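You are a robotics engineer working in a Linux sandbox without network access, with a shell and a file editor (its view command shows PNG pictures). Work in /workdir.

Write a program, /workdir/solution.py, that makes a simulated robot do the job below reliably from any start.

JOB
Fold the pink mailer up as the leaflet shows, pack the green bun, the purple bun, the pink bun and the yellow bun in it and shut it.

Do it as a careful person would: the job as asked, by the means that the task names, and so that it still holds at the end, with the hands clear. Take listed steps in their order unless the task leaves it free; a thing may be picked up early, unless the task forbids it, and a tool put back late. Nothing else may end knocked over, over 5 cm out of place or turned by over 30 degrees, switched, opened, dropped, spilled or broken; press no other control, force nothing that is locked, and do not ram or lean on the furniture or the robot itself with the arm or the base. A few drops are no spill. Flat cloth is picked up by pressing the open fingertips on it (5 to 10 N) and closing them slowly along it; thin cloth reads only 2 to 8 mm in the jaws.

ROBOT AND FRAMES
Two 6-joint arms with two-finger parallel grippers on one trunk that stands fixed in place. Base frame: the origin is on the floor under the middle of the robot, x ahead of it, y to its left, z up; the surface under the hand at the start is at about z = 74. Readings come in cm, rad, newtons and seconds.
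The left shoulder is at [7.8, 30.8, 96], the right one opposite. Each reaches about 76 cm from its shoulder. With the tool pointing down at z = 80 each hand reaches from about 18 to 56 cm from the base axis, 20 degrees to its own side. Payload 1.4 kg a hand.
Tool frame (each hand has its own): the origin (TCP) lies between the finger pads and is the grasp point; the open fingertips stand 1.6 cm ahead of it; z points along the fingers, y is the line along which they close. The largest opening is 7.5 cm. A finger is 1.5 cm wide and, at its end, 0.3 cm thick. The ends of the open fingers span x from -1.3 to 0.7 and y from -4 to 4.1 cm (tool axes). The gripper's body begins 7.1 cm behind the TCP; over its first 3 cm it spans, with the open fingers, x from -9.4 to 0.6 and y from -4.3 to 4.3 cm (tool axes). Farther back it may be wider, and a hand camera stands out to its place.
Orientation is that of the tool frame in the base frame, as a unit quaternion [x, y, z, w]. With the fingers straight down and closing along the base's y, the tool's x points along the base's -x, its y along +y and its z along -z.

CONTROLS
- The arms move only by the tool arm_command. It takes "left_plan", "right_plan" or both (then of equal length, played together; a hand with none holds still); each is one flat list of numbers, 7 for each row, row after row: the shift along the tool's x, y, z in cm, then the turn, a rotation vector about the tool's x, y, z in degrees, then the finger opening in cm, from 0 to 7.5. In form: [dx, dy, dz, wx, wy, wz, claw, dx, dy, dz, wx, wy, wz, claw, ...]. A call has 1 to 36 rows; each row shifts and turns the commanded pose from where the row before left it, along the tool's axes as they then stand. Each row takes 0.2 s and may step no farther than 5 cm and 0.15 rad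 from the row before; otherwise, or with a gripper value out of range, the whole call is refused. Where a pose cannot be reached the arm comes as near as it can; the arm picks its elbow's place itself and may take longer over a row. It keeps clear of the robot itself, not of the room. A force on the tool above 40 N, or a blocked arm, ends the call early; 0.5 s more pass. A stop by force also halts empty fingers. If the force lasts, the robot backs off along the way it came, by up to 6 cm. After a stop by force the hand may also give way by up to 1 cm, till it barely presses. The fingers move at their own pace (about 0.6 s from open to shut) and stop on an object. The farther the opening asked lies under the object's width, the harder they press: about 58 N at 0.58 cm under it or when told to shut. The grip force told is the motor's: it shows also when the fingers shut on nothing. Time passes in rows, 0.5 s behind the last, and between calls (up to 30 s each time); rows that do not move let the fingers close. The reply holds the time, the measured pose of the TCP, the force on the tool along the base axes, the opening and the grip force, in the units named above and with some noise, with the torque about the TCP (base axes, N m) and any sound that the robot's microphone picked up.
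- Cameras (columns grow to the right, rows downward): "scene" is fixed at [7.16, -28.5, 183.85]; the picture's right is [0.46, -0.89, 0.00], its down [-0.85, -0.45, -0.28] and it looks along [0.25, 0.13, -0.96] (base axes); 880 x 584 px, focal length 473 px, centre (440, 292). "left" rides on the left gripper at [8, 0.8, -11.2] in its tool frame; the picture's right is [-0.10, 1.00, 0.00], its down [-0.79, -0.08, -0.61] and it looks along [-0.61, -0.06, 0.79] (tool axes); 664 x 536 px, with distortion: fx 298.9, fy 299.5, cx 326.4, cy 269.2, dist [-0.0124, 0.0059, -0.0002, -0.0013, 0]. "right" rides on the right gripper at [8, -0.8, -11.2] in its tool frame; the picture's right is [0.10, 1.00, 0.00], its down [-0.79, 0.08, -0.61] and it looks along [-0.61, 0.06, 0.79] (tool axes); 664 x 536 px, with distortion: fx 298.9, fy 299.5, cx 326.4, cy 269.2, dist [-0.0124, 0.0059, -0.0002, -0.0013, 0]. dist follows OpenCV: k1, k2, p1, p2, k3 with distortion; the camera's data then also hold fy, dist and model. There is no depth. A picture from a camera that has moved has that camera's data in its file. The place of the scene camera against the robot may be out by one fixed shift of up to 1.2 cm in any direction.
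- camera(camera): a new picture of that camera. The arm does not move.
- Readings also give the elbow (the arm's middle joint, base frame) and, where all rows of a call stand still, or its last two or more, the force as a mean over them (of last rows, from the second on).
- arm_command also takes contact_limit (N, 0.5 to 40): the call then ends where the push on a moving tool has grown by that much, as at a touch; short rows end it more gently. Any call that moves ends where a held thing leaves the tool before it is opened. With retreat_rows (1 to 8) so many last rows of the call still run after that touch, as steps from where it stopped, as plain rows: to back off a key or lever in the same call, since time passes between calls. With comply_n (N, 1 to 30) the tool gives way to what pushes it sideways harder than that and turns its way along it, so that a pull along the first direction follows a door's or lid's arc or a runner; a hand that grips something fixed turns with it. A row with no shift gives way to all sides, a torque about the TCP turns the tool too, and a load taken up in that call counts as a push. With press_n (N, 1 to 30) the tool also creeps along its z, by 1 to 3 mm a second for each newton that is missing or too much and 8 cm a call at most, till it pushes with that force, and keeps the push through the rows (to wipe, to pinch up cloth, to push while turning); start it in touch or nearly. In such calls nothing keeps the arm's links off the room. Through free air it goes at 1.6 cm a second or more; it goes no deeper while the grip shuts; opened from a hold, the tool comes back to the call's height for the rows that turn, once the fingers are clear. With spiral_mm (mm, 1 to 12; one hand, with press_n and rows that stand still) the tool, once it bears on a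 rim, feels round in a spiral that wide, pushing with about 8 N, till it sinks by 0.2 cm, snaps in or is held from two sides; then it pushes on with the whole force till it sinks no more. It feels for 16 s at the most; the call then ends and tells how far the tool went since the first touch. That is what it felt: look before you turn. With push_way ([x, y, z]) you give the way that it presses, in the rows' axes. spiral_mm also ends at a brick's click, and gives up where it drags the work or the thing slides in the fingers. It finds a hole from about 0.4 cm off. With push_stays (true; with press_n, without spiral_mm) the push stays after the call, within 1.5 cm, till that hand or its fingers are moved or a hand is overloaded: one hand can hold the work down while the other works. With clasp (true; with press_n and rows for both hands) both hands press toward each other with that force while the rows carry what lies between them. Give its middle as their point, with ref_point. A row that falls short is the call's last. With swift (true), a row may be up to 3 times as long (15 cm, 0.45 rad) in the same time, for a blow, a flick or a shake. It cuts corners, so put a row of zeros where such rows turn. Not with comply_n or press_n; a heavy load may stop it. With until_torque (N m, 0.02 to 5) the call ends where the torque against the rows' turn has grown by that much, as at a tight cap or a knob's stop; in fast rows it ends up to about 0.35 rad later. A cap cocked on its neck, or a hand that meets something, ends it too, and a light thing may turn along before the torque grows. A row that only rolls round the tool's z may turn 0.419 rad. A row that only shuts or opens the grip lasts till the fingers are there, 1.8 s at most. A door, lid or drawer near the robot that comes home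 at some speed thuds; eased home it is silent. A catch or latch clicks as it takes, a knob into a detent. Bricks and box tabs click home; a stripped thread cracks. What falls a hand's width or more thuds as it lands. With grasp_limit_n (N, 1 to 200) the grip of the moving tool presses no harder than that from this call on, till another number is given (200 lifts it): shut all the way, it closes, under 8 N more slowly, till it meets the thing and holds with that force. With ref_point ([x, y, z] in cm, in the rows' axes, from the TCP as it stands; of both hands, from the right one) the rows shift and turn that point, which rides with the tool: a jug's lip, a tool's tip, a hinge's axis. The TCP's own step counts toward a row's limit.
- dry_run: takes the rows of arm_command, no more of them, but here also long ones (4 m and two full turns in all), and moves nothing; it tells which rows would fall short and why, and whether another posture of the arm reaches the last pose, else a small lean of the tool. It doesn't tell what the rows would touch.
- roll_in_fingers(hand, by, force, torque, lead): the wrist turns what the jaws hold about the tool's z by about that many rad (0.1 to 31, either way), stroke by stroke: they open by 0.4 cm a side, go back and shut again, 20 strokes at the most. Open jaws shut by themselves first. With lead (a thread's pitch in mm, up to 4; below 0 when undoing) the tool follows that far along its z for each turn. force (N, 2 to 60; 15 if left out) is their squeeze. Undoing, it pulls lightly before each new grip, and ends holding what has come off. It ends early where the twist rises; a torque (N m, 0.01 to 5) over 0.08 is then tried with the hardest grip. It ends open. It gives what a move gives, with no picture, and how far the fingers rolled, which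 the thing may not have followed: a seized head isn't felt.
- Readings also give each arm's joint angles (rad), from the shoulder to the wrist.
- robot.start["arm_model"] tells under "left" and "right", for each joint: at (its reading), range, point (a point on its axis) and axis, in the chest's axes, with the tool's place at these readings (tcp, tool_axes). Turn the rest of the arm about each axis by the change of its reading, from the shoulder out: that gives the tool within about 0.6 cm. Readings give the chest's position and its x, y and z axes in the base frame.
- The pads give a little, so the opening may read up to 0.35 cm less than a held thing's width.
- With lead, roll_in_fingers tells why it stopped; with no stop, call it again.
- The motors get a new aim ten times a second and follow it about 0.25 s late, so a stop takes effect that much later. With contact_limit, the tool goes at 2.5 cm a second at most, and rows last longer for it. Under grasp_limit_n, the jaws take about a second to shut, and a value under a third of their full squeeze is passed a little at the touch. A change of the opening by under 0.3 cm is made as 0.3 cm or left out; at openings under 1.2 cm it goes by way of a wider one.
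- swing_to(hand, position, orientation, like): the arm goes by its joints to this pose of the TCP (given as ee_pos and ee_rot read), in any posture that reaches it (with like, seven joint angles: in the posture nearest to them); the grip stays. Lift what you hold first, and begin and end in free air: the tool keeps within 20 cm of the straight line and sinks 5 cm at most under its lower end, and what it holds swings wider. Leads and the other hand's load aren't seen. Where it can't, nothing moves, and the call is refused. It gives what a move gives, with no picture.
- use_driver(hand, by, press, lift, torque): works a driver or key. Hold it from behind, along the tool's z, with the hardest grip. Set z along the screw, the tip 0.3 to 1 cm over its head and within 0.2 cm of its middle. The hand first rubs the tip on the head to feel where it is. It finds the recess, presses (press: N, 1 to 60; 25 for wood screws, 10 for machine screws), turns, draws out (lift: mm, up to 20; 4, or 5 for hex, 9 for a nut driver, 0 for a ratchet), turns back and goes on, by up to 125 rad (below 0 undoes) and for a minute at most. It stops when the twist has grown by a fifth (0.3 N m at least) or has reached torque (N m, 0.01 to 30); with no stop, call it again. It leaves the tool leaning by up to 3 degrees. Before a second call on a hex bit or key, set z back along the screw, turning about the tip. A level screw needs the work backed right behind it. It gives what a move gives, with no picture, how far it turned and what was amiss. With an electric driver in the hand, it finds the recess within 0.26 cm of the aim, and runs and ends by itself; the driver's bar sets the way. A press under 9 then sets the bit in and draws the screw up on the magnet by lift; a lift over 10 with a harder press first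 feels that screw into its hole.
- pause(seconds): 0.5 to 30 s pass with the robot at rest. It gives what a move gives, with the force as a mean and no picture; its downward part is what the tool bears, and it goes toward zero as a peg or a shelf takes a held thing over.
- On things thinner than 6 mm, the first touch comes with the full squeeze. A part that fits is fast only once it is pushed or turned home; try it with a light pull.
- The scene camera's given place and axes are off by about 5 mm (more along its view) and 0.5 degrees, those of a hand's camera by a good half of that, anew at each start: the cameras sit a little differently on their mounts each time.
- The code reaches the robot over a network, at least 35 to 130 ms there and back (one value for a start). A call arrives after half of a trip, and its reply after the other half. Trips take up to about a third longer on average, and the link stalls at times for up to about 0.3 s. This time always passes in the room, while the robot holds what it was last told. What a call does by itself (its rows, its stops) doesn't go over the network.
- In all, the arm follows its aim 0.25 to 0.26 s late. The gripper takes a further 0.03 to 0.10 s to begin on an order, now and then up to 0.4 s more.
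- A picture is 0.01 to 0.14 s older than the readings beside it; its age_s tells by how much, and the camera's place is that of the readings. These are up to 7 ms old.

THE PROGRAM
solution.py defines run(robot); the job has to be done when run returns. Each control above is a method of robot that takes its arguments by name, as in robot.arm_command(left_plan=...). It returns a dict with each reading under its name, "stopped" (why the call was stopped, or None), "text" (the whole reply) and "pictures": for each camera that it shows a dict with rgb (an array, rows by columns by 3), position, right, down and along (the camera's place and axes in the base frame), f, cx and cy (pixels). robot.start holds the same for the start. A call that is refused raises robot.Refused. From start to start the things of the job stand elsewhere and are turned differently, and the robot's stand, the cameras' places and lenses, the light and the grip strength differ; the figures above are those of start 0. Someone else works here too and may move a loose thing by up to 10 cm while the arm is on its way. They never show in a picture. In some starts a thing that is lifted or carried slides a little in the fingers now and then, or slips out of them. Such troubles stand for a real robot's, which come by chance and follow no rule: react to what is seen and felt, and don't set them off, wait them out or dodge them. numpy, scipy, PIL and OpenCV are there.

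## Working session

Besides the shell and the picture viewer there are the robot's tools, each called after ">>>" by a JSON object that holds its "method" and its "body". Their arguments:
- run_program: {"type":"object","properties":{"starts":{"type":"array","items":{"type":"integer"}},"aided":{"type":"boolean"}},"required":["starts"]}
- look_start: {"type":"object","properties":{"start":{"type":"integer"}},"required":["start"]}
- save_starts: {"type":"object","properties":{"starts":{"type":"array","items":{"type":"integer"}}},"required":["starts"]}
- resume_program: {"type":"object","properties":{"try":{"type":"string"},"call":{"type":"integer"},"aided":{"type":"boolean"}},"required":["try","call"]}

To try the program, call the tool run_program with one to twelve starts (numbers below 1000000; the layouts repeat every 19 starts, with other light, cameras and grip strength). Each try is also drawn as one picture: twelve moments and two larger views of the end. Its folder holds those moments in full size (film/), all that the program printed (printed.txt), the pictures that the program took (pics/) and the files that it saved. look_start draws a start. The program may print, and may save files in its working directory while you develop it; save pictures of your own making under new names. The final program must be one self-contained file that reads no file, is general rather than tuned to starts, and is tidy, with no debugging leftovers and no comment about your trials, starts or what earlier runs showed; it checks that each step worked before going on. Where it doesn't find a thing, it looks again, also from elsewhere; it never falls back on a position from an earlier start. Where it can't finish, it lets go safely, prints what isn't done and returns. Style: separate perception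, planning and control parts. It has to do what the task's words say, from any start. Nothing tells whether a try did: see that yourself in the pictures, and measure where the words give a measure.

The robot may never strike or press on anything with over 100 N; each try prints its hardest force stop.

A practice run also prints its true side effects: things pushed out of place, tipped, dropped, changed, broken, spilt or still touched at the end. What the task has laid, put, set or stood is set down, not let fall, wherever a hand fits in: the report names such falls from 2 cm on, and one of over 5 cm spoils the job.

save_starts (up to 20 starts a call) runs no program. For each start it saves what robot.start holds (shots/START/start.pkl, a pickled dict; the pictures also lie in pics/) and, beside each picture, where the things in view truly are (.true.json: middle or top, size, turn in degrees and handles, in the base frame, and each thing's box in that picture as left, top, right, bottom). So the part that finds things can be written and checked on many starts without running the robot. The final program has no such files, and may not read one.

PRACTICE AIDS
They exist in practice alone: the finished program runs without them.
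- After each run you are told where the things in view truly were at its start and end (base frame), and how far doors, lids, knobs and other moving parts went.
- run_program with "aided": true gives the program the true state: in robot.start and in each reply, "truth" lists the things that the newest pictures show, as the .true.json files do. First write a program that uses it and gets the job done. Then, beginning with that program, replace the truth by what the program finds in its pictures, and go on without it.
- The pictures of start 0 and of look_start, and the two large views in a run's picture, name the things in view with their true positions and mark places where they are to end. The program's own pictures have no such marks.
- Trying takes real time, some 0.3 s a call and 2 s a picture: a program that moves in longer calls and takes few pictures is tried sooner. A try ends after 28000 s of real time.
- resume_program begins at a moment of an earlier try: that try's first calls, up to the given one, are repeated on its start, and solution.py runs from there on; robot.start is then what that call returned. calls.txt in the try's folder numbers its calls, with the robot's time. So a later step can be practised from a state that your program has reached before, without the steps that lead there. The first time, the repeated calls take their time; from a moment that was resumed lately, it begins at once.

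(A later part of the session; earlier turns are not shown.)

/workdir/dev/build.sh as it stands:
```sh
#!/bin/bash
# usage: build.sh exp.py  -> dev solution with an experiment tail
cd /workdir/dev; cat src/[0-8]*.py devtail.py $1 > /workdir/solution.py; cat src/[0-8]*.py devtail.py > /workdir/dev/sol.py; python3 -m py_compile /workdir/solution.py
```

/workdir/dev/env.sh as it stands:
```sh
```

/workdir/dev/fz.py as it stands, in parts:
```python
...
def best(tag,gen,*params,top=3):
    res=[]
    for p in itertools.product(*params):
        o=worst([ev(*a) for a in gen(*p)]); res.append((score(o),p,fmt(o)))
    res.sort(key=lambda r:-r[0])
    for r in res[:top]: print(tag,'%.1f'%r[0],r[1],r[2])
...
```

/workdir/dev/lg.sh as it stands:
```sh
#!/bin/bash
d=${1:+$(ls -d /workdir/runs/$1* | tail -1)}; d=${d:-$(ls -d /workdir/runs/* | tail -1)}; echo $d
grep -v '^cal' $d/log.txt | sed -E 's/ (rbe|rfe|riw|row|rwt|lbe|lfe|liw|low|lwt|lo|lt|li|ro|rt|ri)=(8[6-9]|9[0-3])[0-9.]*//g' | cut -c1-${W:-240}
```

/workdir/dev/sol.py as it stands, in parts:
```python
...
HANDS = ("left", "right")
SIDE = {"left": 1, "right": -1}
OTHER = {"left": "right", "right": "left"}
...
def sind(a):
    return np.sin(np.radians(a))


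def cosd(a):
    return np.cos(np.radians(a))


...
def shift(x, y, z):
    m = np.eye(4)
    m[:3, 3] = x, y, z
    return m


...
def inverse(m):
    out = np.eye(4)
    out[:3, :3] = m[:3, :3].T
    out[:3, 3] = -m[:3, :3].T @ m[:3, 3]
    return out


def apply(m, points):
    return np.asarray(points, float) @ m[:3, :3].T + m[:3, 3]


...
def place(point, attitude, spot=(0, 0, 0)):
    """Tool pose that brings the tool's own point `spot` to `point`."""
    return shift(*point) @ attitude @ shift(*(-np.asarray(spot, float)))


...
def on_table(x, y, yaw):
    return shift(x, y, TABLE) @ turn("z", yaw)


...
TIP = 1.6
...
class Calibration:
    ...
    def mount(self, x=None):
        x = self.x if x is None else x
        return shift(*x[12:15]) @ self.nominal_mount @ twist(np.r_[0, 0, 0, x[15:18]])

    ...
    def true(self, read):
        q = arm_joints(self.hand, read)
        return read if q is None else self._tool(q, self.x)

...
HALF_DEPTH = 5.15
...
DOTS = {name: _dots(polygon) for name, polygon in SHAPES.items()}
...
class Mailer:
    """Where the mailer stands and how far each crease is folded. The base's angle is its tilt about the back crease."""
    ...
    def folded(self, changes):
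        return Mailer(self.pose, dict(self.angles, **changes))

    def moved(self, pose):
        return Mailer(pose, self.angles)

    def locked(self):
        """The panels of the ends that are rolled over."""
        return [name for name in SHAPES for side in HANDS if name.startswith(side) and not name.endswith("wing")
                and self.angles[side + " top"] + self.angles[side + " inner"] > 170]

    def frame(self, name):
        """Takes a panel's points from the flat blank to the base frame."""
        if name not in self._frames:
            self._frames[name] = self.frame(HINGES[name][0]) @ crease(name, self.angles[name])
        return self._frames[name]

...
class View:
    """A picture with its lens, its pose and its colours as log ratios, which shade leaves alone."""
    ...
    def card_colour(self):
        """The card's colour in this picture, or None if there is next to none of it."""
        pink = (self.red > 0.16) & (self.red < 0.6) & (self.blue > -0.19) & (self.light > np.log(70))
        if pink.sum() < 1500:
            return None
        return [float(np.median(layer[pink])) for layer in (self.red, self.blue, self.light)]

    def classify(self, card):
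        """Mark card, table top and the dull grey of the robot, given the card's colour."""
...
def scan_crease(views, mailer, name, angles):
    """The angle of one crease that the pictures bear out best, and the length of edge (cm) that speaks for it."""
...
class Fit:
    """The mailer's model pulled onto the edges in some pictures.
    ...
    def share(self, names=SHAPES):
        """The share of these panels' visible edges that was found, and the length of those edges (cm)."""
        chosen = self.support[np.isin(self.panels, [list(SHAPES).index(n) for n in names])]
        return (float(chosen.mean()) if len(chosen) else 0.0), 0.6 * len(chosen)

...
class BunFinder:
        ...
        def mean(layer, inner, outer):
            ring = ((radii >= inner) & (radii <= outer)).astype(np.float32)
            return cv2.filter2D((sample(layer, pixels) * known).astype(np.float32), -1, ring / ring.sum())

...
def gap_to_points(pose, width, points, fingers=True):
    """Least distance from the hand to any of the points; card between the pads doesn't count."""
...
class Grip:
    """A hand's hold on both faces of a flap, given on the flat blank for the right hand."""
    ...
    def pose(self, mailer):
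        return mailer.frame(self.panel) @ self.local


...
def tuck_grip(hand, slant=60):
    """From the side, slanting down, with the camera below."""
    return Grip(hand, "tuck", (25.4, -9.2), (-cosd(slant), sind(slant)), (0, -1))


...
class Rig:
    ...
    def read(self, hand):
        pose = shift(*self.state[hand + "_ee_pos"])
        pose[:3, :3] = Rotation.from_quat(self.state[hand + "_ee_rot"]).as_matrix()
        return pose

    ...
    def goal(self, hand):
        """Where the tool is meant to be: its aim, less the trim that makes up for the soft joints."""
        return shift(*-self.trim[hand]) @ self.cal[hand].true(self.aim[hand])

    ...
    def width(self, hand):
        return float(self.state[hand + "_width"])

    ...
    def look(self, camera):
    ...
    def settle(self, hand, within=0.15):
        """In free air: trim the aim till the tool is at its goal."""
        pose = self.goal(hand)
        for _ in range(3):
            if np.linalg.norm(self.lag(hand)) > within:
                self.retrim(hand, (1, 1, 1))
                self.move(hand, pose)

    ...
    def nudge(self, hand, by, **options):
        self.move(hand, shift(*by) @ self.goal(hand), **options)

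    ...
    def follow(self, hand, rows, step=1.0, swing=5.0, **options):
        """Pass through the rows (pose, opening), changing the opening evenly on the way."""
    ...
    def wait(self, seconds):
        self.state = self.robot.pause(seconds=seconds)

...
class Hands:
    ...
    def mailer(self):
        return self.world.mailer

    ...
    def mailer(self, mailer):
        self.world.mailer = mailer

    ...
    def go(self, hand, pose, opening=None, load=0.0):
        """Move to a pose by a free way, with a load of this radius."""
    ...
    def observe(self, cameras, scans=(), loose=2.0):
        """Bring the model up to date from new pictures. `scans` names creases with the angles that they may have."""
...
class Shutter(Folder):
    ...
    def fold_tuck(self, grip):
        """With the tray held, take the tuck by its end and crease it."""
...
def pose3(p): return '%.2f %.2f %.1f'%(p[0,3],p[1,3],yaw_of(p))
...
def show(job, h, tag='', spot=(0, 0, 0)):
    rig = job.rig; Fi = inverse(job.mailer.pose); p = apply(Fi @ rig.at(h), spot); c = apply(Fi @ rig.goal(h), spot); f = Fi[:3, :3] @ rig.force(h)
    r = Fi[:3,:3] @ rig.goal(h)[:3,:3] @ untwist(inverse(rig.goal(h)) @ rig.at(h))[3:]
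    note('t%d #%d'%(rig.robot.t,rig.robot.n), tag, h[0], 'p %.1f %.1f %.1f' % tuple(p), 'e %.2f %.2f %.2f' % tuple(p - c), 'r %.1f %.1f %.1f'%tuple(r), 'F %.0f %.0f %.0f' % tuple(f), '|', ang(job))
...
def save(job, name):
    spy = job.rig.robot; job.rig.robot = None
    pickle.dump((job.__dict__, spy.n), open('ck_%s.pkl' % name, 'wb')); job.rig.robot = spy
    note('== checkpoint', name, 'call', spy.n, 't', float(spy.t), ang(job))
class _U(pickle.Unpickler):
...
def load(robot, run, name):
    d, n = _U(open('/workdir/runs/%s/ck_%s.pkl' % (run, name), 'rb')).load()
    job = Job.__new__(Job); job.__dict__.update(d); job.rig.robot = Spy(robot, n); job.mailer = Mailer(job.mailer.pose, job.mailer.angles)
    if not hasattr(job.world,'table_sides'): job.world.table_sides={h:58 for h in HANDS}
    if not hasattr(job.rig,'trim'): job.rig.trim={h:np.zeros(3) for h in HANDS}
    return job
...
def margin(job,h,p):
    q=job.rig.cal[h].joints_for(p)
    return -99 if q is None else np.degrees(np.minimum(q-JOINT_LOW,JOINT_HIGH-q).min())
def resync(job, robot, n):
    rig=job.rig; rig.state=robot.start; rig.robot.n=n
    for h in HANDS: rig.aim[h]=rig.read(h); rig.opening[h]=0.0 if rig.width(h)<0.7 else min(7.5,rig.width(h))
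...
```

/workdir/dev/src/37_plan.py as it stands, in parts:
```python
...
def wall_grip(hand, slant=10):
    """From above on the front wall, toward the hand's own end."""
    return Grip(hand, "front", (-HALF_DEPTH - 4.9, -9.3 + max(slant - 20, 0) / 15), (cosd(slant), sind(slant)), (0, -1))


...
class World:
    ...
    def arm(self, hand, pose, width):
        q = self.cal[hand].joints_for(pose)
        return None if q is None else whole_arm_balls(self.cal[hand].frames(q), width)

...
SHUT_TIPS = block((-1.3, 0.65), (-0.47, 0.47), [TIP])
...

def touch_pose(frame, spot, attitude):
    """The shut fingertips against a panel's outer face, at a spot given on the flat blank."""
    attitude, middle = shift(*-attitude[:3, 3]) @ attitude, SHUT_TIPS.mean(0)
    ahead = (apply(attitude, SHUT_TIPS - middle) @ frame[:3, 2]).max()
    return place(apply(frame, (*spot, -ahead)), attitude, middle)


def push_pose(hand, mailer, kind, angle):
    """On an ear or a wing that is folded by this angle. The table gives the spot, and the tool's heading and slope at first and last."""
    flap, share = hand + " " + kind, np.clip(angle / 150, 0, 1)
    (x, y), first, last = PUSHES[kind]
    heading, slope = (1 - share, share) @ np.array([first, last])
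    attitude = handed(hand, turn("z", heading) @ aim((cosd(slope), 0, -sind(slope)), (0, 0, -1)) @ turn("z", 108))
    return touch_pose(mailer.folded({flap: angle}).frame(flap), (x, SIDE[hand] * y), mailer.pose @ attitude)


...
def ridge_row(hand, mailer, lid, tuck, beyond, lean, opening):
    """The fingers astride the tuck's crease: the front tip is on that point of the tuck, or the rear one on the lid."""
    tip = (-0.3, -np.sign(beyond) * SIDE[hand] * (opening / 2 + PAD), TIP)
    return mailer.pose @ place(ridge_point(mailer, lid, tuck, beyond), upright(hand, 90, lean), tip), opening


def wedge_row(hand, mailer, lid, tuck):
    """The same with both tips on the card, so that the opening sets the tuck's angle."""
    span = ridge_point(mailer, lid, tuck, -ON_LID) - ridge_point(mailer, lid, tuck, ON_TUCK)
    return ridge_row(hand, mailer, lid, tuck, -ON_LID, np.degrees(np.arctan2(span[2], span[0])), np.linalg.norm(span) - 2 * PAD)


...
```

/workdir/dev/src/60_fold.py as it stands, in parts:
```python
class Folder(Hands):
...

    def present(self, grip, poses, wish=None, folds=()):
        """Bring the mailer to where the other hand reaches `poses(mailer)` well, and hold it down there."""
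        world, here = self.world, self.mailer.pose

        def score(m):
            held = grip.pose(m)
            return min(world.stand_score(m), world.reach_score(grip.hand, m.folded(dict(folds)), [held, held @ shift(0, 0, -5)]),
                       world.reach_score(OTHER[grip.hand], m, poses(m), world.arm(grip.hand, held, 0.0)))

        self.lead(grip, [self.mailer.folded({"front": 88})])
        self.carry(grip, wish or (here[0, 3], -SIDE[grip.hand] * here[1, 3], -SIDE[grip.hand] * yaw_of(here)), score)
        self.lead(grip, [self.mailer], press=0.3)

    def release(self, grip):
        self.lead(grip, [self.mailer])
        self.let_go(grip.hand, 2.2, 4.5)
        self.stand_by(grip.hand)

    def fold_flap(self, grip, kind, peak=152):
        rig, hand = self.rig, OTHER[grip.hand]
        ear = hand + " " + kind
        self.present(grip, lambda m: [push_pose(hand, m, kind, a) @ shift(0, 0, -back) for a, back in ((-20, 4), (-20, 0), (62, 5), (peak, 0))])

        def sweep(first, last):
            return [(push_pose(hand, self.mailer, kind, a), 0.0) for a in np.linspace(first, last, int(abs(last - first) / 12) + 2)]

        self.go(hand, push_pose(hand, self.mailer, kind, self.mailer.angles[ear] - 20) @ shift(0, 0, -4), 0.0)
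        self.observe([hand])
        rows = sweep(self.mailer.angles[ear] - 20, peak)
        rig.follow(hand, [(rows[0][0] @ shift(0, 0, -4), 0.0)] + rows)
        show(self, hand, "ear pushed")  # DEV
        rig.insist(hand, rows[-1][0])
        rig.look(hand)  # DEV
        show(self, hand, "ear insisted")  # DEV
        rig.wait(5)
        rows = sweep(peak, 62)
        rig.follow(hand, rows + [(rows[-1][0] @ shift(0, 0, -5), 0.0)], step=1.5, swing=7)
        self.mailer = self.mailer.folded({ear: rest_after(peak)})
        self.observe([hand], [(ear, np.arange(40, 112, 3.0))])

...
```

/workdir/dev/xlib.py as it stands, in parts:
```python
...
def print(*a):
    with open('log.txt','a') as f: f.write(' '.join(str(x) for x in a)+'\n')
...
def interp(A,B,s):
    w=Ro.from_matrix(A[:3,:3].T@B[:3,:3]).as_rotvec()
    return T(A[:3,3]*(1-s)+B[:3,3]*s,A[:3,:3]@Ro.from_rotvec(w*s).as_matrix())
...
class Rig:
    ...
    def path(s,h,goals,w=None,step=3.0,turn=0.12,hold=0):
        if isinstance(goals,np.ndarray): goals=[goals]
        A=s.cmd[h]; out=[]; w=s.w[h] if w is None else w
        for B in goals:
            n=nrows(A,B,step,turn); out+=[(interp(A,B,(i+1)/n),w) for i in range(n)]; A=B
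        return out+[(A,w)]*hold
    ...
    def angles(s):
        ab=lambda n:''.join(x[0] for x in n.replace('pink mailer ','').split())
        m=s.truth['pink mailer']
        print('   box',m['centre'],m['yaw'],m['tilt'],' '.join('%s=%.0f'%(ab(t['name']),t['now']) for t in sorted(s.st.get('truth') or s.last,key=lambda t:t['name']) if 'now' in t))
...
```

View /workdir/pics/m.png

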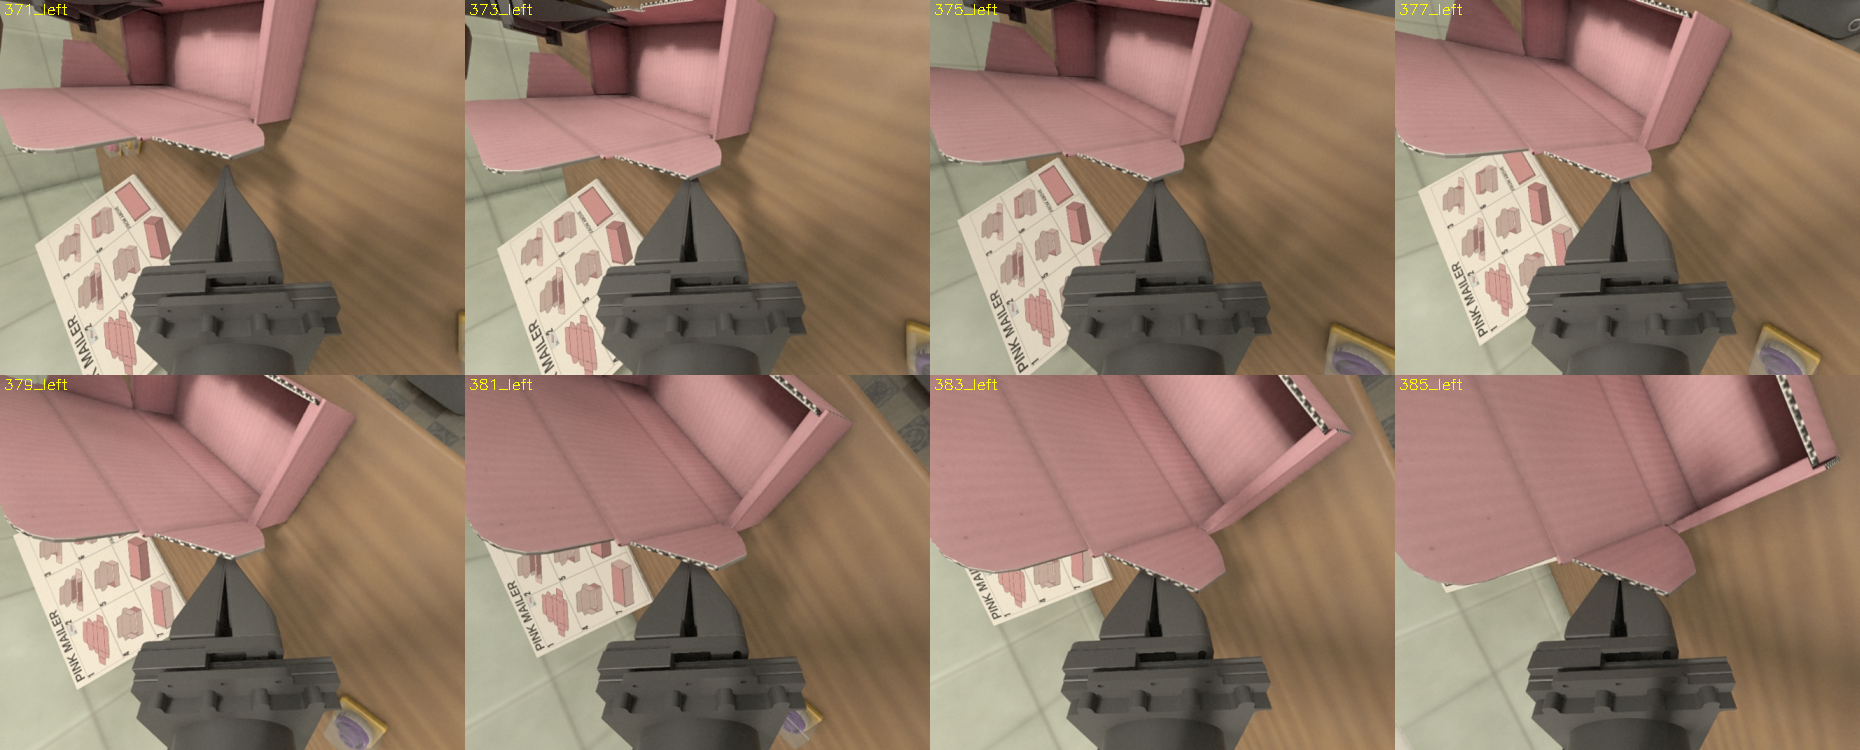

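```bash
cd /workdir/dev; . env.sh; python3 - <<'EOF'
p='src/37_plan.py'; s=open(p).read()
s=s.replace('''def touch_pose(frame, spot, attitude):
    """The shut fingertips against a panel's outer face, at a spot given on the flat blank."""
    attitude, middle = shift(*-attitude[:3, 3]) @ attitude, SHUT_TIPS.mean(0)
    ahead = (apply(attitude, SHUT_TIPS - middle) @ frame[:3, 2]).max()
    return place(apply(frame, (*spot, -ahead)), attitude, middle)


def push_pose(hand, mailer, kind, angle):''','''def touch_pose(frame, spot, attitude, lead):
    """The shut fingertips against a panel's outer face, at a spot given on the flat blank, or by `lead` beyond."""
    attitude, middle = shift(*-attitude[:3, 3]) @ attitude, SHUT_TIPS.mean(0)
    ahead = (apply(attitude, SHUT_TIPS - middle) @ frame[:3, 2]).max()
    return place(apply(frame, (*spot, lead - ahead)), attitude, middle)


def push_pose(hand, mailer, kind, angle, lead=0.0):''')
s=s.replace('''(x, SIDE[hand] * y), mailer.pose @ attitude)''','''(x, SIDE[hand] * y), mailer.pose @ attitude, lead)''')
open(p,'w').write(s)
p='src/60_fold.py'; s=open(p).read()
s=s.replace('''        def sweep(first, last):
            return [(push_pose(hand, self.mailer, kind, a), 0.0) for a in np.linspace(first, last, int(abs(last - first) / 12) + 2)]
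''','''        def sweep(first, last, lead=0.0):
            return [(push_pose(hand, self.mailer, kind, a, lead * np.interp(a, (0, 50, 110, peak), (0, 1, 1, 0.2))), 0.0)
                    for a in np.linspace(first, last, int(abs(last - first) / 12) + 2)]
''')
s=s.replace("rows = sweep(self.mailer.angles[ear] - 20, peak)","rows = sweep(self.mailer.angles[ear] - 20, peak, 2.4 if kind == 'wing' else 1.0)")
s=s.replace('''    def present(self, grip, poses, wish=None, folds=()):''','''    def present(self, grip, poses, wish=None, folds=(), staying=True):''')
s=s.replace("world.arm(grip.hand, held, 0.0)))","world.arm(grip.hand, held, 0.0) if staying else None))")
open(p,'w').write(s)
EOF
cat > x1.py <<'EOF'
@guarded
def run(robot):
    job=load(robot,'045_start10','tray'); rig=job.rig; w=job.world; w.buns={}
    resync(job,robot,304)
    job.mailer=job.mailer.folded({n:90 for n in job.mailer.locked()}).folded({'right wing':87}).moved(on_table(34.24,0.36,6.4))
    job.observe(['left','scene']); g=wall_grip('right',45)
    job.fold_flap(g,'wing',160)
    job.fold_tuck(g); h='left'
    job.present(g,lambda m:[ridge_row(h,m,0,35,3.8,12,6.5)[0]@shift(0,0,-2),wedge_row(h,m,32,86)[0],wedge_row(h,m,64,122)[0]],(32,10,14),staying=False)
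    job.release(g); job.observe([*HANDS,'scene'])
    save(job,'ready')
    m=job.mailer
    def step(tag,rows):
        rig.follow(h,rows,step=0.7); rig.look(OTHER[h]); show(job,h,tag+' w %.1f f %.1f j %.0f'%(rig.width(h),rig.state[h+'_grasp_force'],margin(job,h,rig.goal(h))))
    first=ridge_row(h,m,0,35,3.8,12,6.5)
    job.go(h,shift(0,0,1.5)@first[0],6.5); job.observe([*HANDS]); m=job.mailer; rig.settle(h)
    for l,t,b in ((0,42,10),(5,52,6),(14,63,0),(24,75,-4)): step('%d %d'%(l,t),[ridge_row(h,m,l,t,3.8,b,6.5)])
    for l,t in ((30,86),(32,98),(32,110),(32,120),(40,120),(50,120),(58,120),(66,118)): step('%d %d'%(l,t),[wedge_row(h,m,l,t)])
    step('open',[ridge_row(h,m,69,0,-3.1,8,6.5)])
    for a in (75,85,90,93): step('lid %d'%a,[ridge_row(h,m,a,0,-3.1,0,7.0)])
    rig.wait(8); rig.nudge(h,(0,0,6),holding=False); job.mailer=m.folded({'lid':90,'tuck':90}); rig.look(OTHER[h]); show(job,h,'off'); rig.wait(20); rig.look(OTHER[h]); show(job,h,'end')
EOF
./build.sh x1.py
```

```text
(no output)
```

>>> {"method": "resume_program", "body": {"try": "058_start10", "call": 304, "aided": true}}

```text
start 10: the program ran to its end; ended at 660 s after 82 calls; force stops 0; side effects: none; picture: runs/060_start10/film.png
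truly, at the start (base frame, cm): pink mailer middle [41.0, 1.7, 74.1], turned -106.0 degrees; green bun middle [75.7, 27.8, 76.0], turned 62.0 degrees; pink mailer inside top [41.4, 1.6, 74.3], turned -106.0 degrees; purple bun middle [49.6, 37.4, 76.0], turned -148.0 degrees; pink bun middle [64.3, -37.5, 76.0], turned -14.0 degrees; yellow bun middle [57.8, -24.8, 76.0], turned -115.0 degrees; pink mailer right front ear middle [29.1, -10.2, 74.1], turned to -0.0 degrees (shut 90.0, open 0.0); pink mailer right outer wall middle [36.6, -13.7, 74.1], turned to -0.0 degrees (shut 90.0, open 0.0); pink mailer right wall top middle [35.6, -17.0, 74.1], turned to -0.0 degrees (shut 90.0, open 0.0); pink mailer right inner wall middle [34.7, -20.3, 74.1], turned to -0.0 degrees (shut 90.0, open 0.0); pink mailer front wall middle [33.1, 4.0, 74.1], turned to 0.0 degrees (shut 90.0, open 0.0); pink mailer left front ear middle [37.3, 18.1, 74.1], turned to -0.0 degrees (shut 90.0, open 0.0); pink mailer right back ear middle [44.8, -14.7, 74.1], turned to 0.0 degrees (shut 90.0, open 0.0); pink mailer left outer wall middle [45.5, 17.1, 74.1], turned to -0.0 degrees (shut 90.0, open 0.0); pink mailer back wall middle [49.0, -0.6, 74.1], turned to -0.0 degrees (shut 90.0, open 0.0); pink mailer left wall top middle [46.4, 20.4, 74.1], turned to -0.0 degrees (shut 90.0, open 0.0)
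truly, at the end (base frame, cm): pink mailer middle [29.5, 9.1, 74.2], turned -83.0 degrees; green bun middle [75.7, 27.8, 76.0], turned 62.0 degrees; pink mailer inside top [29.9, 9.1, 74.3], turned -83.0 degrees; purple bun middle [49.6, 37.4, 76.0], turned -148.0 degrees; pink bun middle [64.3, -37.5, 76.0], turned -14.0 degrees; yellow bun middle [57.8, -24.8, 76.0], turned -115.0 degrees; pink mailer tuck flap middle [30.1, 9.2, 89.6], turned to 91.7 degrees (shut 90.0, open 0.0); pink mailer lid middle [33.7, 9.6, 85.4], turned to 11.4 degrees (shut 90.0, open 0.0); pink mailer back wall middle [34.6, 9.7, 77.3], turned to 89.3 degrees (shut 90.0, open 0.0); pink mailer front wall middle [24.4, 8.4, 77.3], turned to 89.5 degrees (shut 90.0, open 0.0); pink mailer right lid wing middle [33.2, -2.9, 84.9], turned to 74.2 degrees (shut 90.0, open 0.0); pink mailer left lid wing middle [30.8, 23.0, 85.1], turned to 31.1 degrees (shut 90.0, open 0.0); pink mailer left wall top middle [27.9, 21.5, 80.4], turned to 91.6 degrees (shut 90.0, open 0.0); pink mailer right wall top middle [31.1, -3.3, 80.4], turned to 94.9 degrees (shut 90.0, open 0.0); pink mailer left inner wall middle [27.9, 21.1, 77.4], turned to 87.7 degrees (shut 90.0, open 0.0); pink mailer right inner wall middle [31.1, -3.0, 77.3], turned to 84.5 degrees (shut 90.0, open 0.0)
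truly, parts that move: pink mailer right front ear turns from 90 (shut) to 0 (open) degrees: -0 at the start, -0 to 89.5 on the way, 89.5 at the end; pink mailer right outer wall turns from 90 (shut) to 0 (open) degrees: -0 at the start, -0 to 89.6 on the way, 89.6 at the end; pink mailer right wall top turns from 90 (shut) to 0 (open) degrees: -0 at the start, -0 to 96.2 on the way, 94.9 at the end; pink mailer right inner wall turns from 90 (shut) to 0 (open) degrees: -0 at the start, -0 to 89.1 on the way, 84.5 at the end; pink mailer front wall turns from 90 (shut) to 0 (open) degrees: 0 at the start, 0 to 90.2 on the way, 89.5 at the end; pink mailer left front ear turns from 90 (shut) to 0 (open) degrees: -0 at the start, -0 to -0 on the way, -0 at the end; pink mailer right back ear turns from 90 (shut) to 0 (open) degrees: 0 at the start, 0 to 89.5 on the way, 89.5 at the end; pink mailer left outer wall turns from 90 (shut) to 0 (open) degrees: -0 at the start, -0 to 89.6 on the way, 89.6 at the end
```

```bash
W=200 /workdir/dev/lg.sh
```

```text
/workdir/runs/060_start10
t528 #306 see ls 34.17 0.30 6.2 moved [-0.08 -0.05 -0.22] share 0.60/191 f=88 b=90 rw=87 | (35.5 0.2 6) bw=89.5 fw=89.2 rlw=85.9
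t529 #307 led w 0.24 r p -5.3 -7.3 5.1 e -0.00 0.29 0.01 r 1.1 -0.1 0.3 F 1 1 5 | (35.4 0.2 7 tilt1) bw=89.5 fw=89.2 rlw=85.9
stand [34.17  0.3   6.18] [34.17  0.3   6.18] 1.50
t531 #308 led w 0.24 r p -5.3 -7.4 5.1 e 0.01 0.28 -0.08 r 1.1 -0.1 0.3 F 1 1 2 | (35.4 0.2 7 tilt1) bw=89.5 fw=89.2 rlw=85.9
t531 #309 led w 0.24 r p -5.3 -7.4 5.0 e -0.02 0.28 0.22 r 1.1 -0.1 0.3 F -1 1 8 | (35.5 0.1 7 tilt1) bw=89.5 fw=89.2 rlw=85.9
t532 #311 see l 33.91 0.44 6.5 moved [-0.24  0.17  0.31] share 0.56/102 f=88 b=90 rw=87 | (35.5 0.1 7 tilt1) bw=89.5 fw=89.2 rlw=85.9
t538 #312 ear pushed l p 5.0 11.0 12.3 e 2.27 2.31 -0.47 r 5.0 -2.2 7.8 F 3 15 2 | (35.8 -0.8 4) fw=89.2 llw=64.1
t541 #316 ear insisted l p 4.9 10.8 12.3 e 3.22 3.13 -0.66 r 6.7 -3.3 11.4 F 7 17 2 | (35.9 -0.9 3) fw=89.2 llw=69.5 rlw=87.3
t550 #319 see l 33.37 0.32 8.1 moved [-0.55 -0.06  1.64] share 0.68/168 f=90 b=92 lw=39 rw=87 | (34.9 0.0 8 tilt1) bw=91.0 fw=90.2 llw=39.1 l=1.6 rlw=83.9
t551 #320 led w 0.24 r p -5.3 -7.2 5.0 e 0.04 0.39 -0.04 r 1.1 -0.2 0.2 F 1 1 -0 | (34.9 0.0 8 tilt2) bw=91.0 fw=90.2 llw=39.1 l=1.6 rlw=83.9
stand [ 38  -6 -12] [ 38. -22. -12.] 0.97
t555 #321 led w 0.24 r p -5.6 -7.7 5.1 e -0.27 -0.11 0.01 r 0.7 0.3 -0.3 F -1 1 1 | (39.0 -22.6 -12 tilt2) bw=90.9 fw=90.1 l=1.5 rlw=83.9
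t556 #322 led w 0.24 r p -5.6 -7.6 5.0 e -0.26 0.04 0.21 r 1.2 0.3 -0.3 F -1 -0 4 | (39.0 -22.5 -12 tilt1) bw=90.8 fw=90.1 l=1.5 rlw=83.9
t560 #324 see l 37.64 -22.95 -12.3 moved [-0.16 -1.   -0.33] share 0.69/93 f=86 b=93 lw=42 rw=84 | (39.0 -22.5 -12 tilt1) bw=90.8 fw=90.0 llw=39.1 l=1.5 rlw=83.9
t565 #328 pinch 0.20 l p 4.1 9.1 20.7 e 0.15 -0.07 0.31 r -0.7 0.3 0.1 F -2 1 -0 | (39.0 -22.5 -12 tilt1) bw=90.7 fw=89.9 llw=39.1 rlw=83.9 tf=1.2
t569 #329 led w 0.20 l p 0.1 8.9 16.3 e -0.16 -0.33 0.16 r -0.7 1.3 -1.0 F -2 4 3 | (39.2 -22.8 -13) fw=88.6 llw=39.1 l=6.0 rlw=83.9 tf=85.8
t578 #331 led w 0.20 l p 1.4 9.0 18.9 e 0.31 -0.24 0.10 r -0.5 -0.6 0.0 F -0 1 -1 | (39.1 -22.7 -12) bw=90.6 fw=89.0 llw=39.1 l=1.2 rlw=83.9 tf=51.2
best pose left 0 1.50
t584 #334 led w 0.24 r p -5.6 -7.6 5.0 e -0.23 0.08 0.00 r 1.0 0.2 -0.2 F -0 1 0 | (38.7 -23.3 -12 tilt1) bw=90.6 fw=89.1 l=1.2 rlw=83.9 tf=49.4
stand [32 10 14] [33. 14.  5.] 1.49
  !! call 335 ['right hand out of reach, approached as far as the arm can: row 23 (row 23: the arm would meet the other arm; short by 1.4 cm and 0.017 rad)']
t590 #335 led w 0.24 r p -5.5 -10.3 5.1 e 0.00 0.00 0.00 r 0.0 0.0 0.0 F -1 -2 1 | (34.8 10.4 4 tilt1) bw=90.6 fw=89.1 l=1.2 rlw=83.9 tf=49.4
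  !! call 336 ['right hand out of reach, approached as far as the arm can: row 1 (row 1: the arm would meet the other arm; short by 2.7 cm and 0.017 rad)']
t590 #336 led w 0.24 r p -5.5 -10.3 5.1 e 0.00 0.00 0.00 r 0.0 0.0 0.0 F -1 -3 1 | (34.8 10.4 4 tilt1) bw=90.6 fw=89.1 l=1.2 rlw=83.9 tf=49.4
  !! call 337 ['right hand out of reach, approached as far as the arm can: row 1 (row 1: the arm would meet the other arm; short by 2.7 cm and 0.017 rad)']
t591 #337 led w 0.24 r p -5.5 -10.3 5.1 e 0.00 0.00 0.00 r 0.0 0.0 0.0 F -1 -1 2 | (34.8 10.4 4 tilt1) bw=90.6 fw=89.1 l=1.2 rlw=83.9 tf=49.4
best pose right 14 -1.60
  !! call 339 ['right hand out of reach, approached as far as the arm can: row 29 (row 29: the arm would meet the other arm; short by 0.9 cm and 0.035 rad)']
t600 #342 see lrs 34.22 10.24 7.9 moved [ 0.89 -3.85  2.91] share 0.57/556 f=88 b=90 t=51 lw=40 rw=79 | (35.5 10.2 8) bw=90.6 fw=89.3 llw=39.0 rlw=78.0 tf=49.2
== checkpoint ready call 342 t 600.00 (35.5 10.2 8) bw=90.6 fw=89.3 llw=39.0 rlw=78.0 tf=49.2
t604 #345 see lr 34.28 10.32 8.0 moved [0.07 0.08 0.09] share 0.58/331 f=107 b=91 t=51 lw=39 rw=79 | (35.5 10.2 8) bw=90.6 fw=89.3 llw=39.0 rlw=78.0 tf=49.2
t606 #348 0 42 w 6.5 f 0.0 j 14 l p 5.8 0.3 21.4 e 0.23 -0.04 -0.05 r -0.2 0.2 0.3 F 1 -1 0 | (35.5 10.2 8) bw=90.6 fw=89.3 llw=39.0 rlw=78.0 tf=49.2
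t608 #350 5 52 w 6.5 f 0.0 j 13 l p 4.6 0.1 20.5 e 0.34 -0.16 0.04 r -0.0 -0.1 0.4 F 1 0 2 | (35.5 10.1 8) bw=90.6 fw=89.3 llw=39.0 l=3.7 rlw=78.0 tf=52.6
t609 #352 14 63 w 6.5 f 0.0 j 11 l p 2.7 0.1 18.8 e 0.36 -0.15 0.13 r -0.3 -0.6 0.3 F 1 0 3 | (35.5 10.1 8) bw=91.2 fw=89.4 llw=39.0 l=11.3 rlw=78.0 tf=65.3
t611 #354 24 75 w 6.5 f 0.1 j 13 l p 0.8 0.2 16.5 e 0.14 -0.14 0.11 r -0.3 0.1 0.2 F 2 -1 6 | (35.5 10.1 8 tilt1) bw=91.2 fw=89.4 llw=38.5 l=21.8 rlw=77.9 tf=80.5
t612 #356 30 86 w 4.9 f 2.4 j 9 l p -0.3 0.3 15.1 e 0.25 0.04 0.55 r 0.4 -1.1 0.5 F 1 -1 12 | (35.5 10.1 8) bw=91.2 fw=89.4 llw=36.1 l=23.2 riw=85.7 rlw=77.6 tf=91.9
t613 #358 32 98 w 4.2 f 2.4 j 21 l p -0.2 0.2 14.4 e 0.54 -0.11 0.37 r 0.3 -1.3 -0.2 F 2 -1 11 | (35.4 10.1 8) bw=91.2 fw=89.4 llw=34.2 l=23.7 riw=84.2 rlw=77.4 rwt=95.1 tf=110.8
t615 #360 32 110 w 3.9 f 2.7 j 29 l p -0.1 0.2 14.1 e 0.58 -0.06 0.31 r 0.2 -1.1 -0.1 F 2 -1 10 | (35.4 10.1 8) bw=91.2 fw=89.4 llw=33.4 l=23.6 riw=84.2 rlw=77.2 rwt=95.1 tf=121.1
  !! call 361 ['stopped in row 2 (left hand): the held thing left the tool; the commanded pose is now the measured one']
t617 #363 32 120 w 3.4 f 2.3 j 36 l p -0.1 0.2 13.7 e 0.48 -0.10 0.17 r 0.6 -2.0 -0.5 F 2 -0 10 | (35.4 10.1 8) bw=91.2 fw=89.4 llw=33.2 l=23.5 riw=84.4 rlw=77.0 rwt=94.9 tf=132.1
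t618 #365 40 120 w 3.4 f 4.1 j 46 l p -0.4 0.2 13.2 e 1.17 -0.13 0.50 r 0.8 -4.1 -0.5 F 2 -0 9 | (35.4 10.0 8) bw=91.2 fw=89.5 llw=33.0 l=23.6 riw=84.4 rlw=76.8 rwt=94.9 tf=137.9
t619 #367 50 120 w 3.4 f 7.4 j 55 l p -0.7 0.2 13.0 e 1.83 -0.08 1.53 r 1.2 -7.4 0.9 F 5 0 13 | (35.3 10.0 8 tilt2) bw=91.2 fw=89.5 llw=32.3 l=24.3 riw=83.4 rlw=76.2 rwt=95.9 tf=146.9
t621 #369 58 120 w 3.5 f 9.9 j 48 l p -0.9 0.3 12.9 e 2.28 0.04 2.60 r 1.7 -10.1 1.6 F 6 1 18 | (35.3 10.0 8 tilt4) bw=91.2 fw=89.5 llw=31.6 l=24.4 riw=83.2 rlw=75.9 rwt=96.1 tf=155.3
t622 #371 66 118 w 3.6 f 13.5 j 43 l p -1.4 0.4 12.5 e 2.25 0.11 3.32 r 2.4 -11.4 2.2 F 7 1 21 | (33.7 9.7 7 tilt1) bw=91.2 fw=89.5 llw=31.1 l=24.5 riw=83.1 rlw=75.6 rwt=96.2 tf=166.0
t625 #373 open w 6.5 f 0.4 j 42 l p -5.1 0.1 9.8 e -0.14 -0.19 -0.32 r -0.2 -0.5 0.1 F -1 0 0 | (29.5 9.2 7) bw=91.2 fw=89.5 llw=31.0 l=11.6 riw=84.4 rlw=75.0 rwt=94.9 tf=91.6
t626 #375 lid 75 w 7.1 f 0.1 j 35 l p -4.9 0.2 9.9 e 0.34 -0.15 0.06 r 0.1 -1.9 0.1 F -2 -0 9 | (29.5 9.2 7 tilt3) bw=91.1 fw=89.5 llw=31.0 l=10.2 riw=84.4 rlw=75.0 rwt=94.9 tf=91.6
t627 #377 lid 85 w 7.1 f 0.9 j 38 l p -4.3 0.1 9.5 e 1.16 -0.23 0.83 r 0.3 -4.3 -0.3 F 1 2 22 | (29.6 9.2 7 tilt12) bw=91.0 fw=89.5 llw=31.0 l=22.4 riw=84.5 rlw=75.0 rwt=94.9 tf=92.7
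t628 #379 lid 90 w 7.1 f 1.0 j 39 l p -4.3 0.3 9.0 e 1.15 0.02 0.87 r 1.0 -4.4 -0.3 F -1 2 27 | (29.6 9.2 7 tilt13) bw=90.8 fw=89.5 llw=31.0 l=23.7 riw=84.5 rlw=75.0 rwt=94.9 tf=99.8
t629 #381 lid 93 w 7.1 f 1.4 j 40 l p -4.3 0.3 8.9 e 1.17 0.01 1.19 r 1.2 -4.4 -0.3 F -2 4 31 | (29.6 9.2 7 tilt13) bw=90.5 fw=89.5 llw=31.0 l=24.2 riw=84.3 rlw=75.0 rwt=95.0 tf=100.8
t639 #384 off l p -5.5 0.1 13.2 e -0.03 -0.22 -0.52 r 0.2 -0.0 -0.2 F -1 0 -2 | (29.5 9.1 7) bw=89.2 fw=89.5 llw=31.1 l=11.4 riw=84.4 rlw=74.2 rwt=94.9 tf=91.7
t660 #386 end l p -5.5 -0.0 13.3 e -0.01 -0.31 -0.45 r -0.0 0.1 -0.2 F 0 -0 -0 | (29.5 9.1 7) bw=89.3 fw=89.5 llw=31.1 l=11.4 riw=84.5 rlw=74.2 rwt=94.9 tf=91.7
```

```bash
cd /workdir/dev; . env.sh; cat > /tmp/o1.py <<'EOF'
import sys,glob,json; sys.path.insert(0,'/workdir/dev')
from sol import *
from PIL import Image
d,n=_U(open('/workdir/runs/045_start10/ck_tray.pkl','rb')).load() if False else __import__('sol')._U(open('/workdir/runs/045_start10/ck_tray.pkl','rb')).load()
rig=d['rig']; m=d['world'].mailer; m=Mailer(on_table(34.15,0.31,6.2),m.angles); m=m.folded({n:90 for n in m.locked()}).folded({'right wing':87})
for f,w in zip(sorted(glob.glob('/workdir/runs/059_start10/pics/*left.png'))[-10:],(0,0,5.7,12.3,23.9,31.3,33.3,46.4,60.4,67.4)):
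    p=json.load(open(f[:-3]+'json')); p['rgb']=np.array(Image.open(f)); v=View('left',p); cal=rig.cal['left']
    v.read=v.told@inverse(cal.nominal_mount); v.pose=cal.true(v.read)@cal.mount(); v.classify(rig.card_colour['left'])
    m=m.folded({'left wing':w})
    for _ in range(2):
        m=m.folded({'lid':scan_crease([v],m,'lid',np.arange(-6,26,2.0))[0]})
        fit=Fit([v],m,{'lid':5,'left wing':0.5,'base':2,'tuck':2,'back':1}); m=fit.mailer
    print(f[-12:],pose3(m.pose),'%.2f'%fit.share()[0],{k:round(m.angles[k],1) for k in ('lid','left wing','base','back')},'tip on wing',apply(inverse(m.frame('left wing'))@cal.true(v.read),(-0.3,0,TIP)))
EOF
python3 /tmp/o1.py
```

```text
371_left.png 34.08 0.25 6.1 0.64 {'lid': np.float64(-1.9), 'left wing': np.float64(0.2), 'base': np.float64(0.2), 'back': np.float64(90.0)} tip on wing [16.92 14.99 -2.51]
373_left.png 34.07 0.39 6.3 0.62 {'lid': np.float64(-1.0), 'left wing': np.float64(0.1), 'base': np.float64(0.4), 'back': np.float64(89.1)} tip on wing [16.78 15.32 -1.11]
375_left.png 34.09 0.39 6.3 0.62 {'lid': np.float64(1.5), 'left wing': np.float64(5.9), 'base': np.float64(-0.5), 'back': np.float64(90.3)} tip on wing [16.65 15.37 -0.94]
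377_left.png 33.77 0.38 6.4 0.60 {'lid': np.float64(3.3), 'left wing': np.float64(12.3), 'base': np.float64(-1.7), 'back': np.float64(90.9)} tip on wing [16.78 15.03 -0.97]
379_left.png 33.53 0.35 7.0 0.66 {'lid': np.float64(4.1), 'left wing': np.float64(23.8), 'base': np.float64(-1.3), 'back': np.float64(91.0)} tip on wing [16.82 14.3  -0.98]
381_left.png 33.15 0.33 7.9 0.62 {'lid': np.float64(4.4), 'left wing': np.float64(31.2), 'base': np.float64(-1.2), 'back': np.float64(90.8)} tip on wing [16.76 13.09 -0.95]
383_left.png 32.94 0.20 8.1 0.68 {'lid': np.float64(3.9), 'left wing': np.float64(33.1), 'base': np.float64(-0.9), 'back': np.float64(91.0)} tip on wing [16.58 12.06 -0.92]
385_left.png 32.07 -0.21 5.3 0.40 {'lid': np.float64(1.6), 'left wing': np.float64(46.4), 'base': np.float64(-0.8), 'back': np.float64(88.7)} tip on wing [16.41 11.52 -1.14]
387_left.png 33.26 -0.39 2.0 0.66 {'lid': np.float64(6.2), 'left wing': np.float64(60.8), 'base': np.float64(-0.2), 'back': np.float64(89.9)} tip on wing [16.08 11.65 -0.92]
389_left.png 33.63 -0.65 -0.5 0.72 {'lid': np.float64(4.6), 'left wing': np.float64(67.9), 'base': np.float64(-0.1), 'back': np.float64(90.1)} tip on wing [16.08 11.61 -0.94]
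```

```bash
cd /workdir/dev; . env.sh; cat > /tmp/f5.py <<'EOF'
from fz import *
TRAY={'front':89,'back':89,'right wing':88}
for s in HANDS: TRAY.update({s+' front ear':90,s+' back ear':90,s+' outer':90,s+' top':90,s+' inner':90})
def G(Y,sl): return Grip('right',"front",(-HALF_DEPTH-4.9,-Y),(cosd(sl),sind(sl)),(0,-1))
m=Mailer(on_table(35,0,0),dict(TRAY,lid=3))
for sl in (10,20,25,30,45,55):
    print(sl,[ '%.1f'%min(gap_to_points(G(Y,sl).pose(m)@shift(0,0,-b),2.4,apply(m.frame('right wing'),DOTS['right wing'])) for b in (0,2,4.5)) for Y in (4,5,6,7,8,9)])
def gen(x,y,yaw,Y,sl):
    m=Mailer(on_table(x,y,yaw),TRAY); g=G(Y,sl); o=[('right',m,g.pose(m),0.0),('right',m,g.pose(m)@shift(0,0,-4.5),2.4)]
    for a in (-20,60,160): o.append(('left',m.folded({'left wing':a+20}),push_pose('left',m,'wing',a),0.0,(g.pose(m),0.0)))
    return o
def gen2(x,y,yaw,Y,sl):
    m=Mailer(on_table(x,y,yaw),dict(TRAY,**{'left wing':88})); g=G(Y,sl); t=tuck_grip('left',60); o=[]
    for a in (0,45,90):
        s=m.folded({'tuck':a,'lid':a/20}); o+=[('right',s,g.pose(s),0.0),('left',s,t.pose(s),0.0,(g.pose(s),0.0))]
    return o
def gen3(x,y,yaw,Y,sl):
    m=Mailer(on_table(x,y,yaw),dict(TRAY,**{'left wing':88,'tuck':50})); g=G(Y,sl)
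    return [('right',m,g.pose(m),0.0),('right',m,g.pose(m)@shift(0,0,-4.5),2.4)]
for Y,sl in ((7,15),(6,25),(4.5,35)):
    best('wing',gen,(32,36),(-8,0,8),(-10,0,10,20),(Y,),(sl,),top=2)
    best('tuck',gen2,(34,38,42),(-20,-10,0),(-30,-20,-10,0),(Y,),(sl,),top=3)
    best('leave',gen3,(32,34),(8,14),(-10,0,10,20),(Y,),(sl,),top=3)
EOF
python3 /tmp/f5.py
```

```text
10 ['3.0', '3.0', '3.2', '2.4', '1.6', '0.7']
20 ['3.0', '2.5', '1.8', '1.0', '0.6', '0.6']
25 ['2.6', '1.9', '1.1', '0.7', '0.6', '0.6']
30 ['1.8', '1.0', '0.7', '0.7', '0.6', '0.6']
45 ['0.7', '0.6', '0.7', '0.5', '0.6', '0.6']
55 ['0.7', '0.6', '0.6', '0.7', '0.6', '0.6']
wing 1.7 (32, 0, 0, 7, 15) hand 1.2 arm 2.1 j3 1.9
wing 1.7 (32, -8, -10, 7, 15) hand 1.2 arm 2.3 j4 2.5
tuck -0.7 (34, -20, -20, 7, 15) hand 0.1 arm -0.7 j4 -0.3
tuck -0.8 (42, -10, -10, 7, 15) hand 0.1 arm -0.7 j4 -0.8
tuck -0.9 (38, -10, -20, 7, 15) hand 0.1 arm 0.1 j4 -0.9
leave 2.1 (32, 14, -10, 7, 15) hand 1.6 arm 2.1
leave 1.9 (34, 14, -10, 7, 15) hand 1.6 arm 1.9
leave 1.7 (32, 8, -10, 7, 15) hand 1.6 arm 1.7
wing 1.6 (32, 0, -10, 6, 25) hand 1.1 j4 1.6
wing 1.6 (32, 0, 0, 6, 25) hand 1.1 arm 2.3 j3 1.9
tuck -0.4 (34, -20, -20, 6, 25) hand 0.1 arm -0.4 j4 -0.3
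tuck -0.8 (42, -10, -10, 6, 25) hand 0.1 arm -0.3 j4 -0.8
tuck -0.9 (38, -10, -20, 6, 25) hand 0.1 arm 0.7 j4 -0.9
leave 1.6 (32, 8, -10, 6, 25) hand 1.1 arm 2.3
leave 1.6 (32, 14, -10, 6, 25) hand 1.1 arm 2.6
leave 1.6 (32, 14, 0, 6, 25) hand 1.1 arm 1.7
wing 1.6 (32, -8, -10, 4.5, 35) hand 1.1 arm 2.5 j3 2.3
wing 1.6 (32, 8, 0, 4.5, 35) hand 1.1 j3 1.7
tuck -0.7 (34, -20, -20, 4.5, 35) hand 0.1 arm -0.7 j4 -0.3
tuck -0.8 (42, -10, -10, 4.5, 35) hand 0.1 arm -0.4 j4 -0.8
tuck -0.9 (38, -10, -20, 4.5, 35) hand 0.1 arm 0.8 j4 -0.9
leave 1.6 (32, 8, -10, 4.5, 35) hand 1.1 arm 2.3
leave 1.6 (34, 14, 0, 4.5, 35) hand 1.1 arm 1.6
leave 1.6 (32, 14, 0, 4.5, 35) hand 1.1 arm 1.8
```

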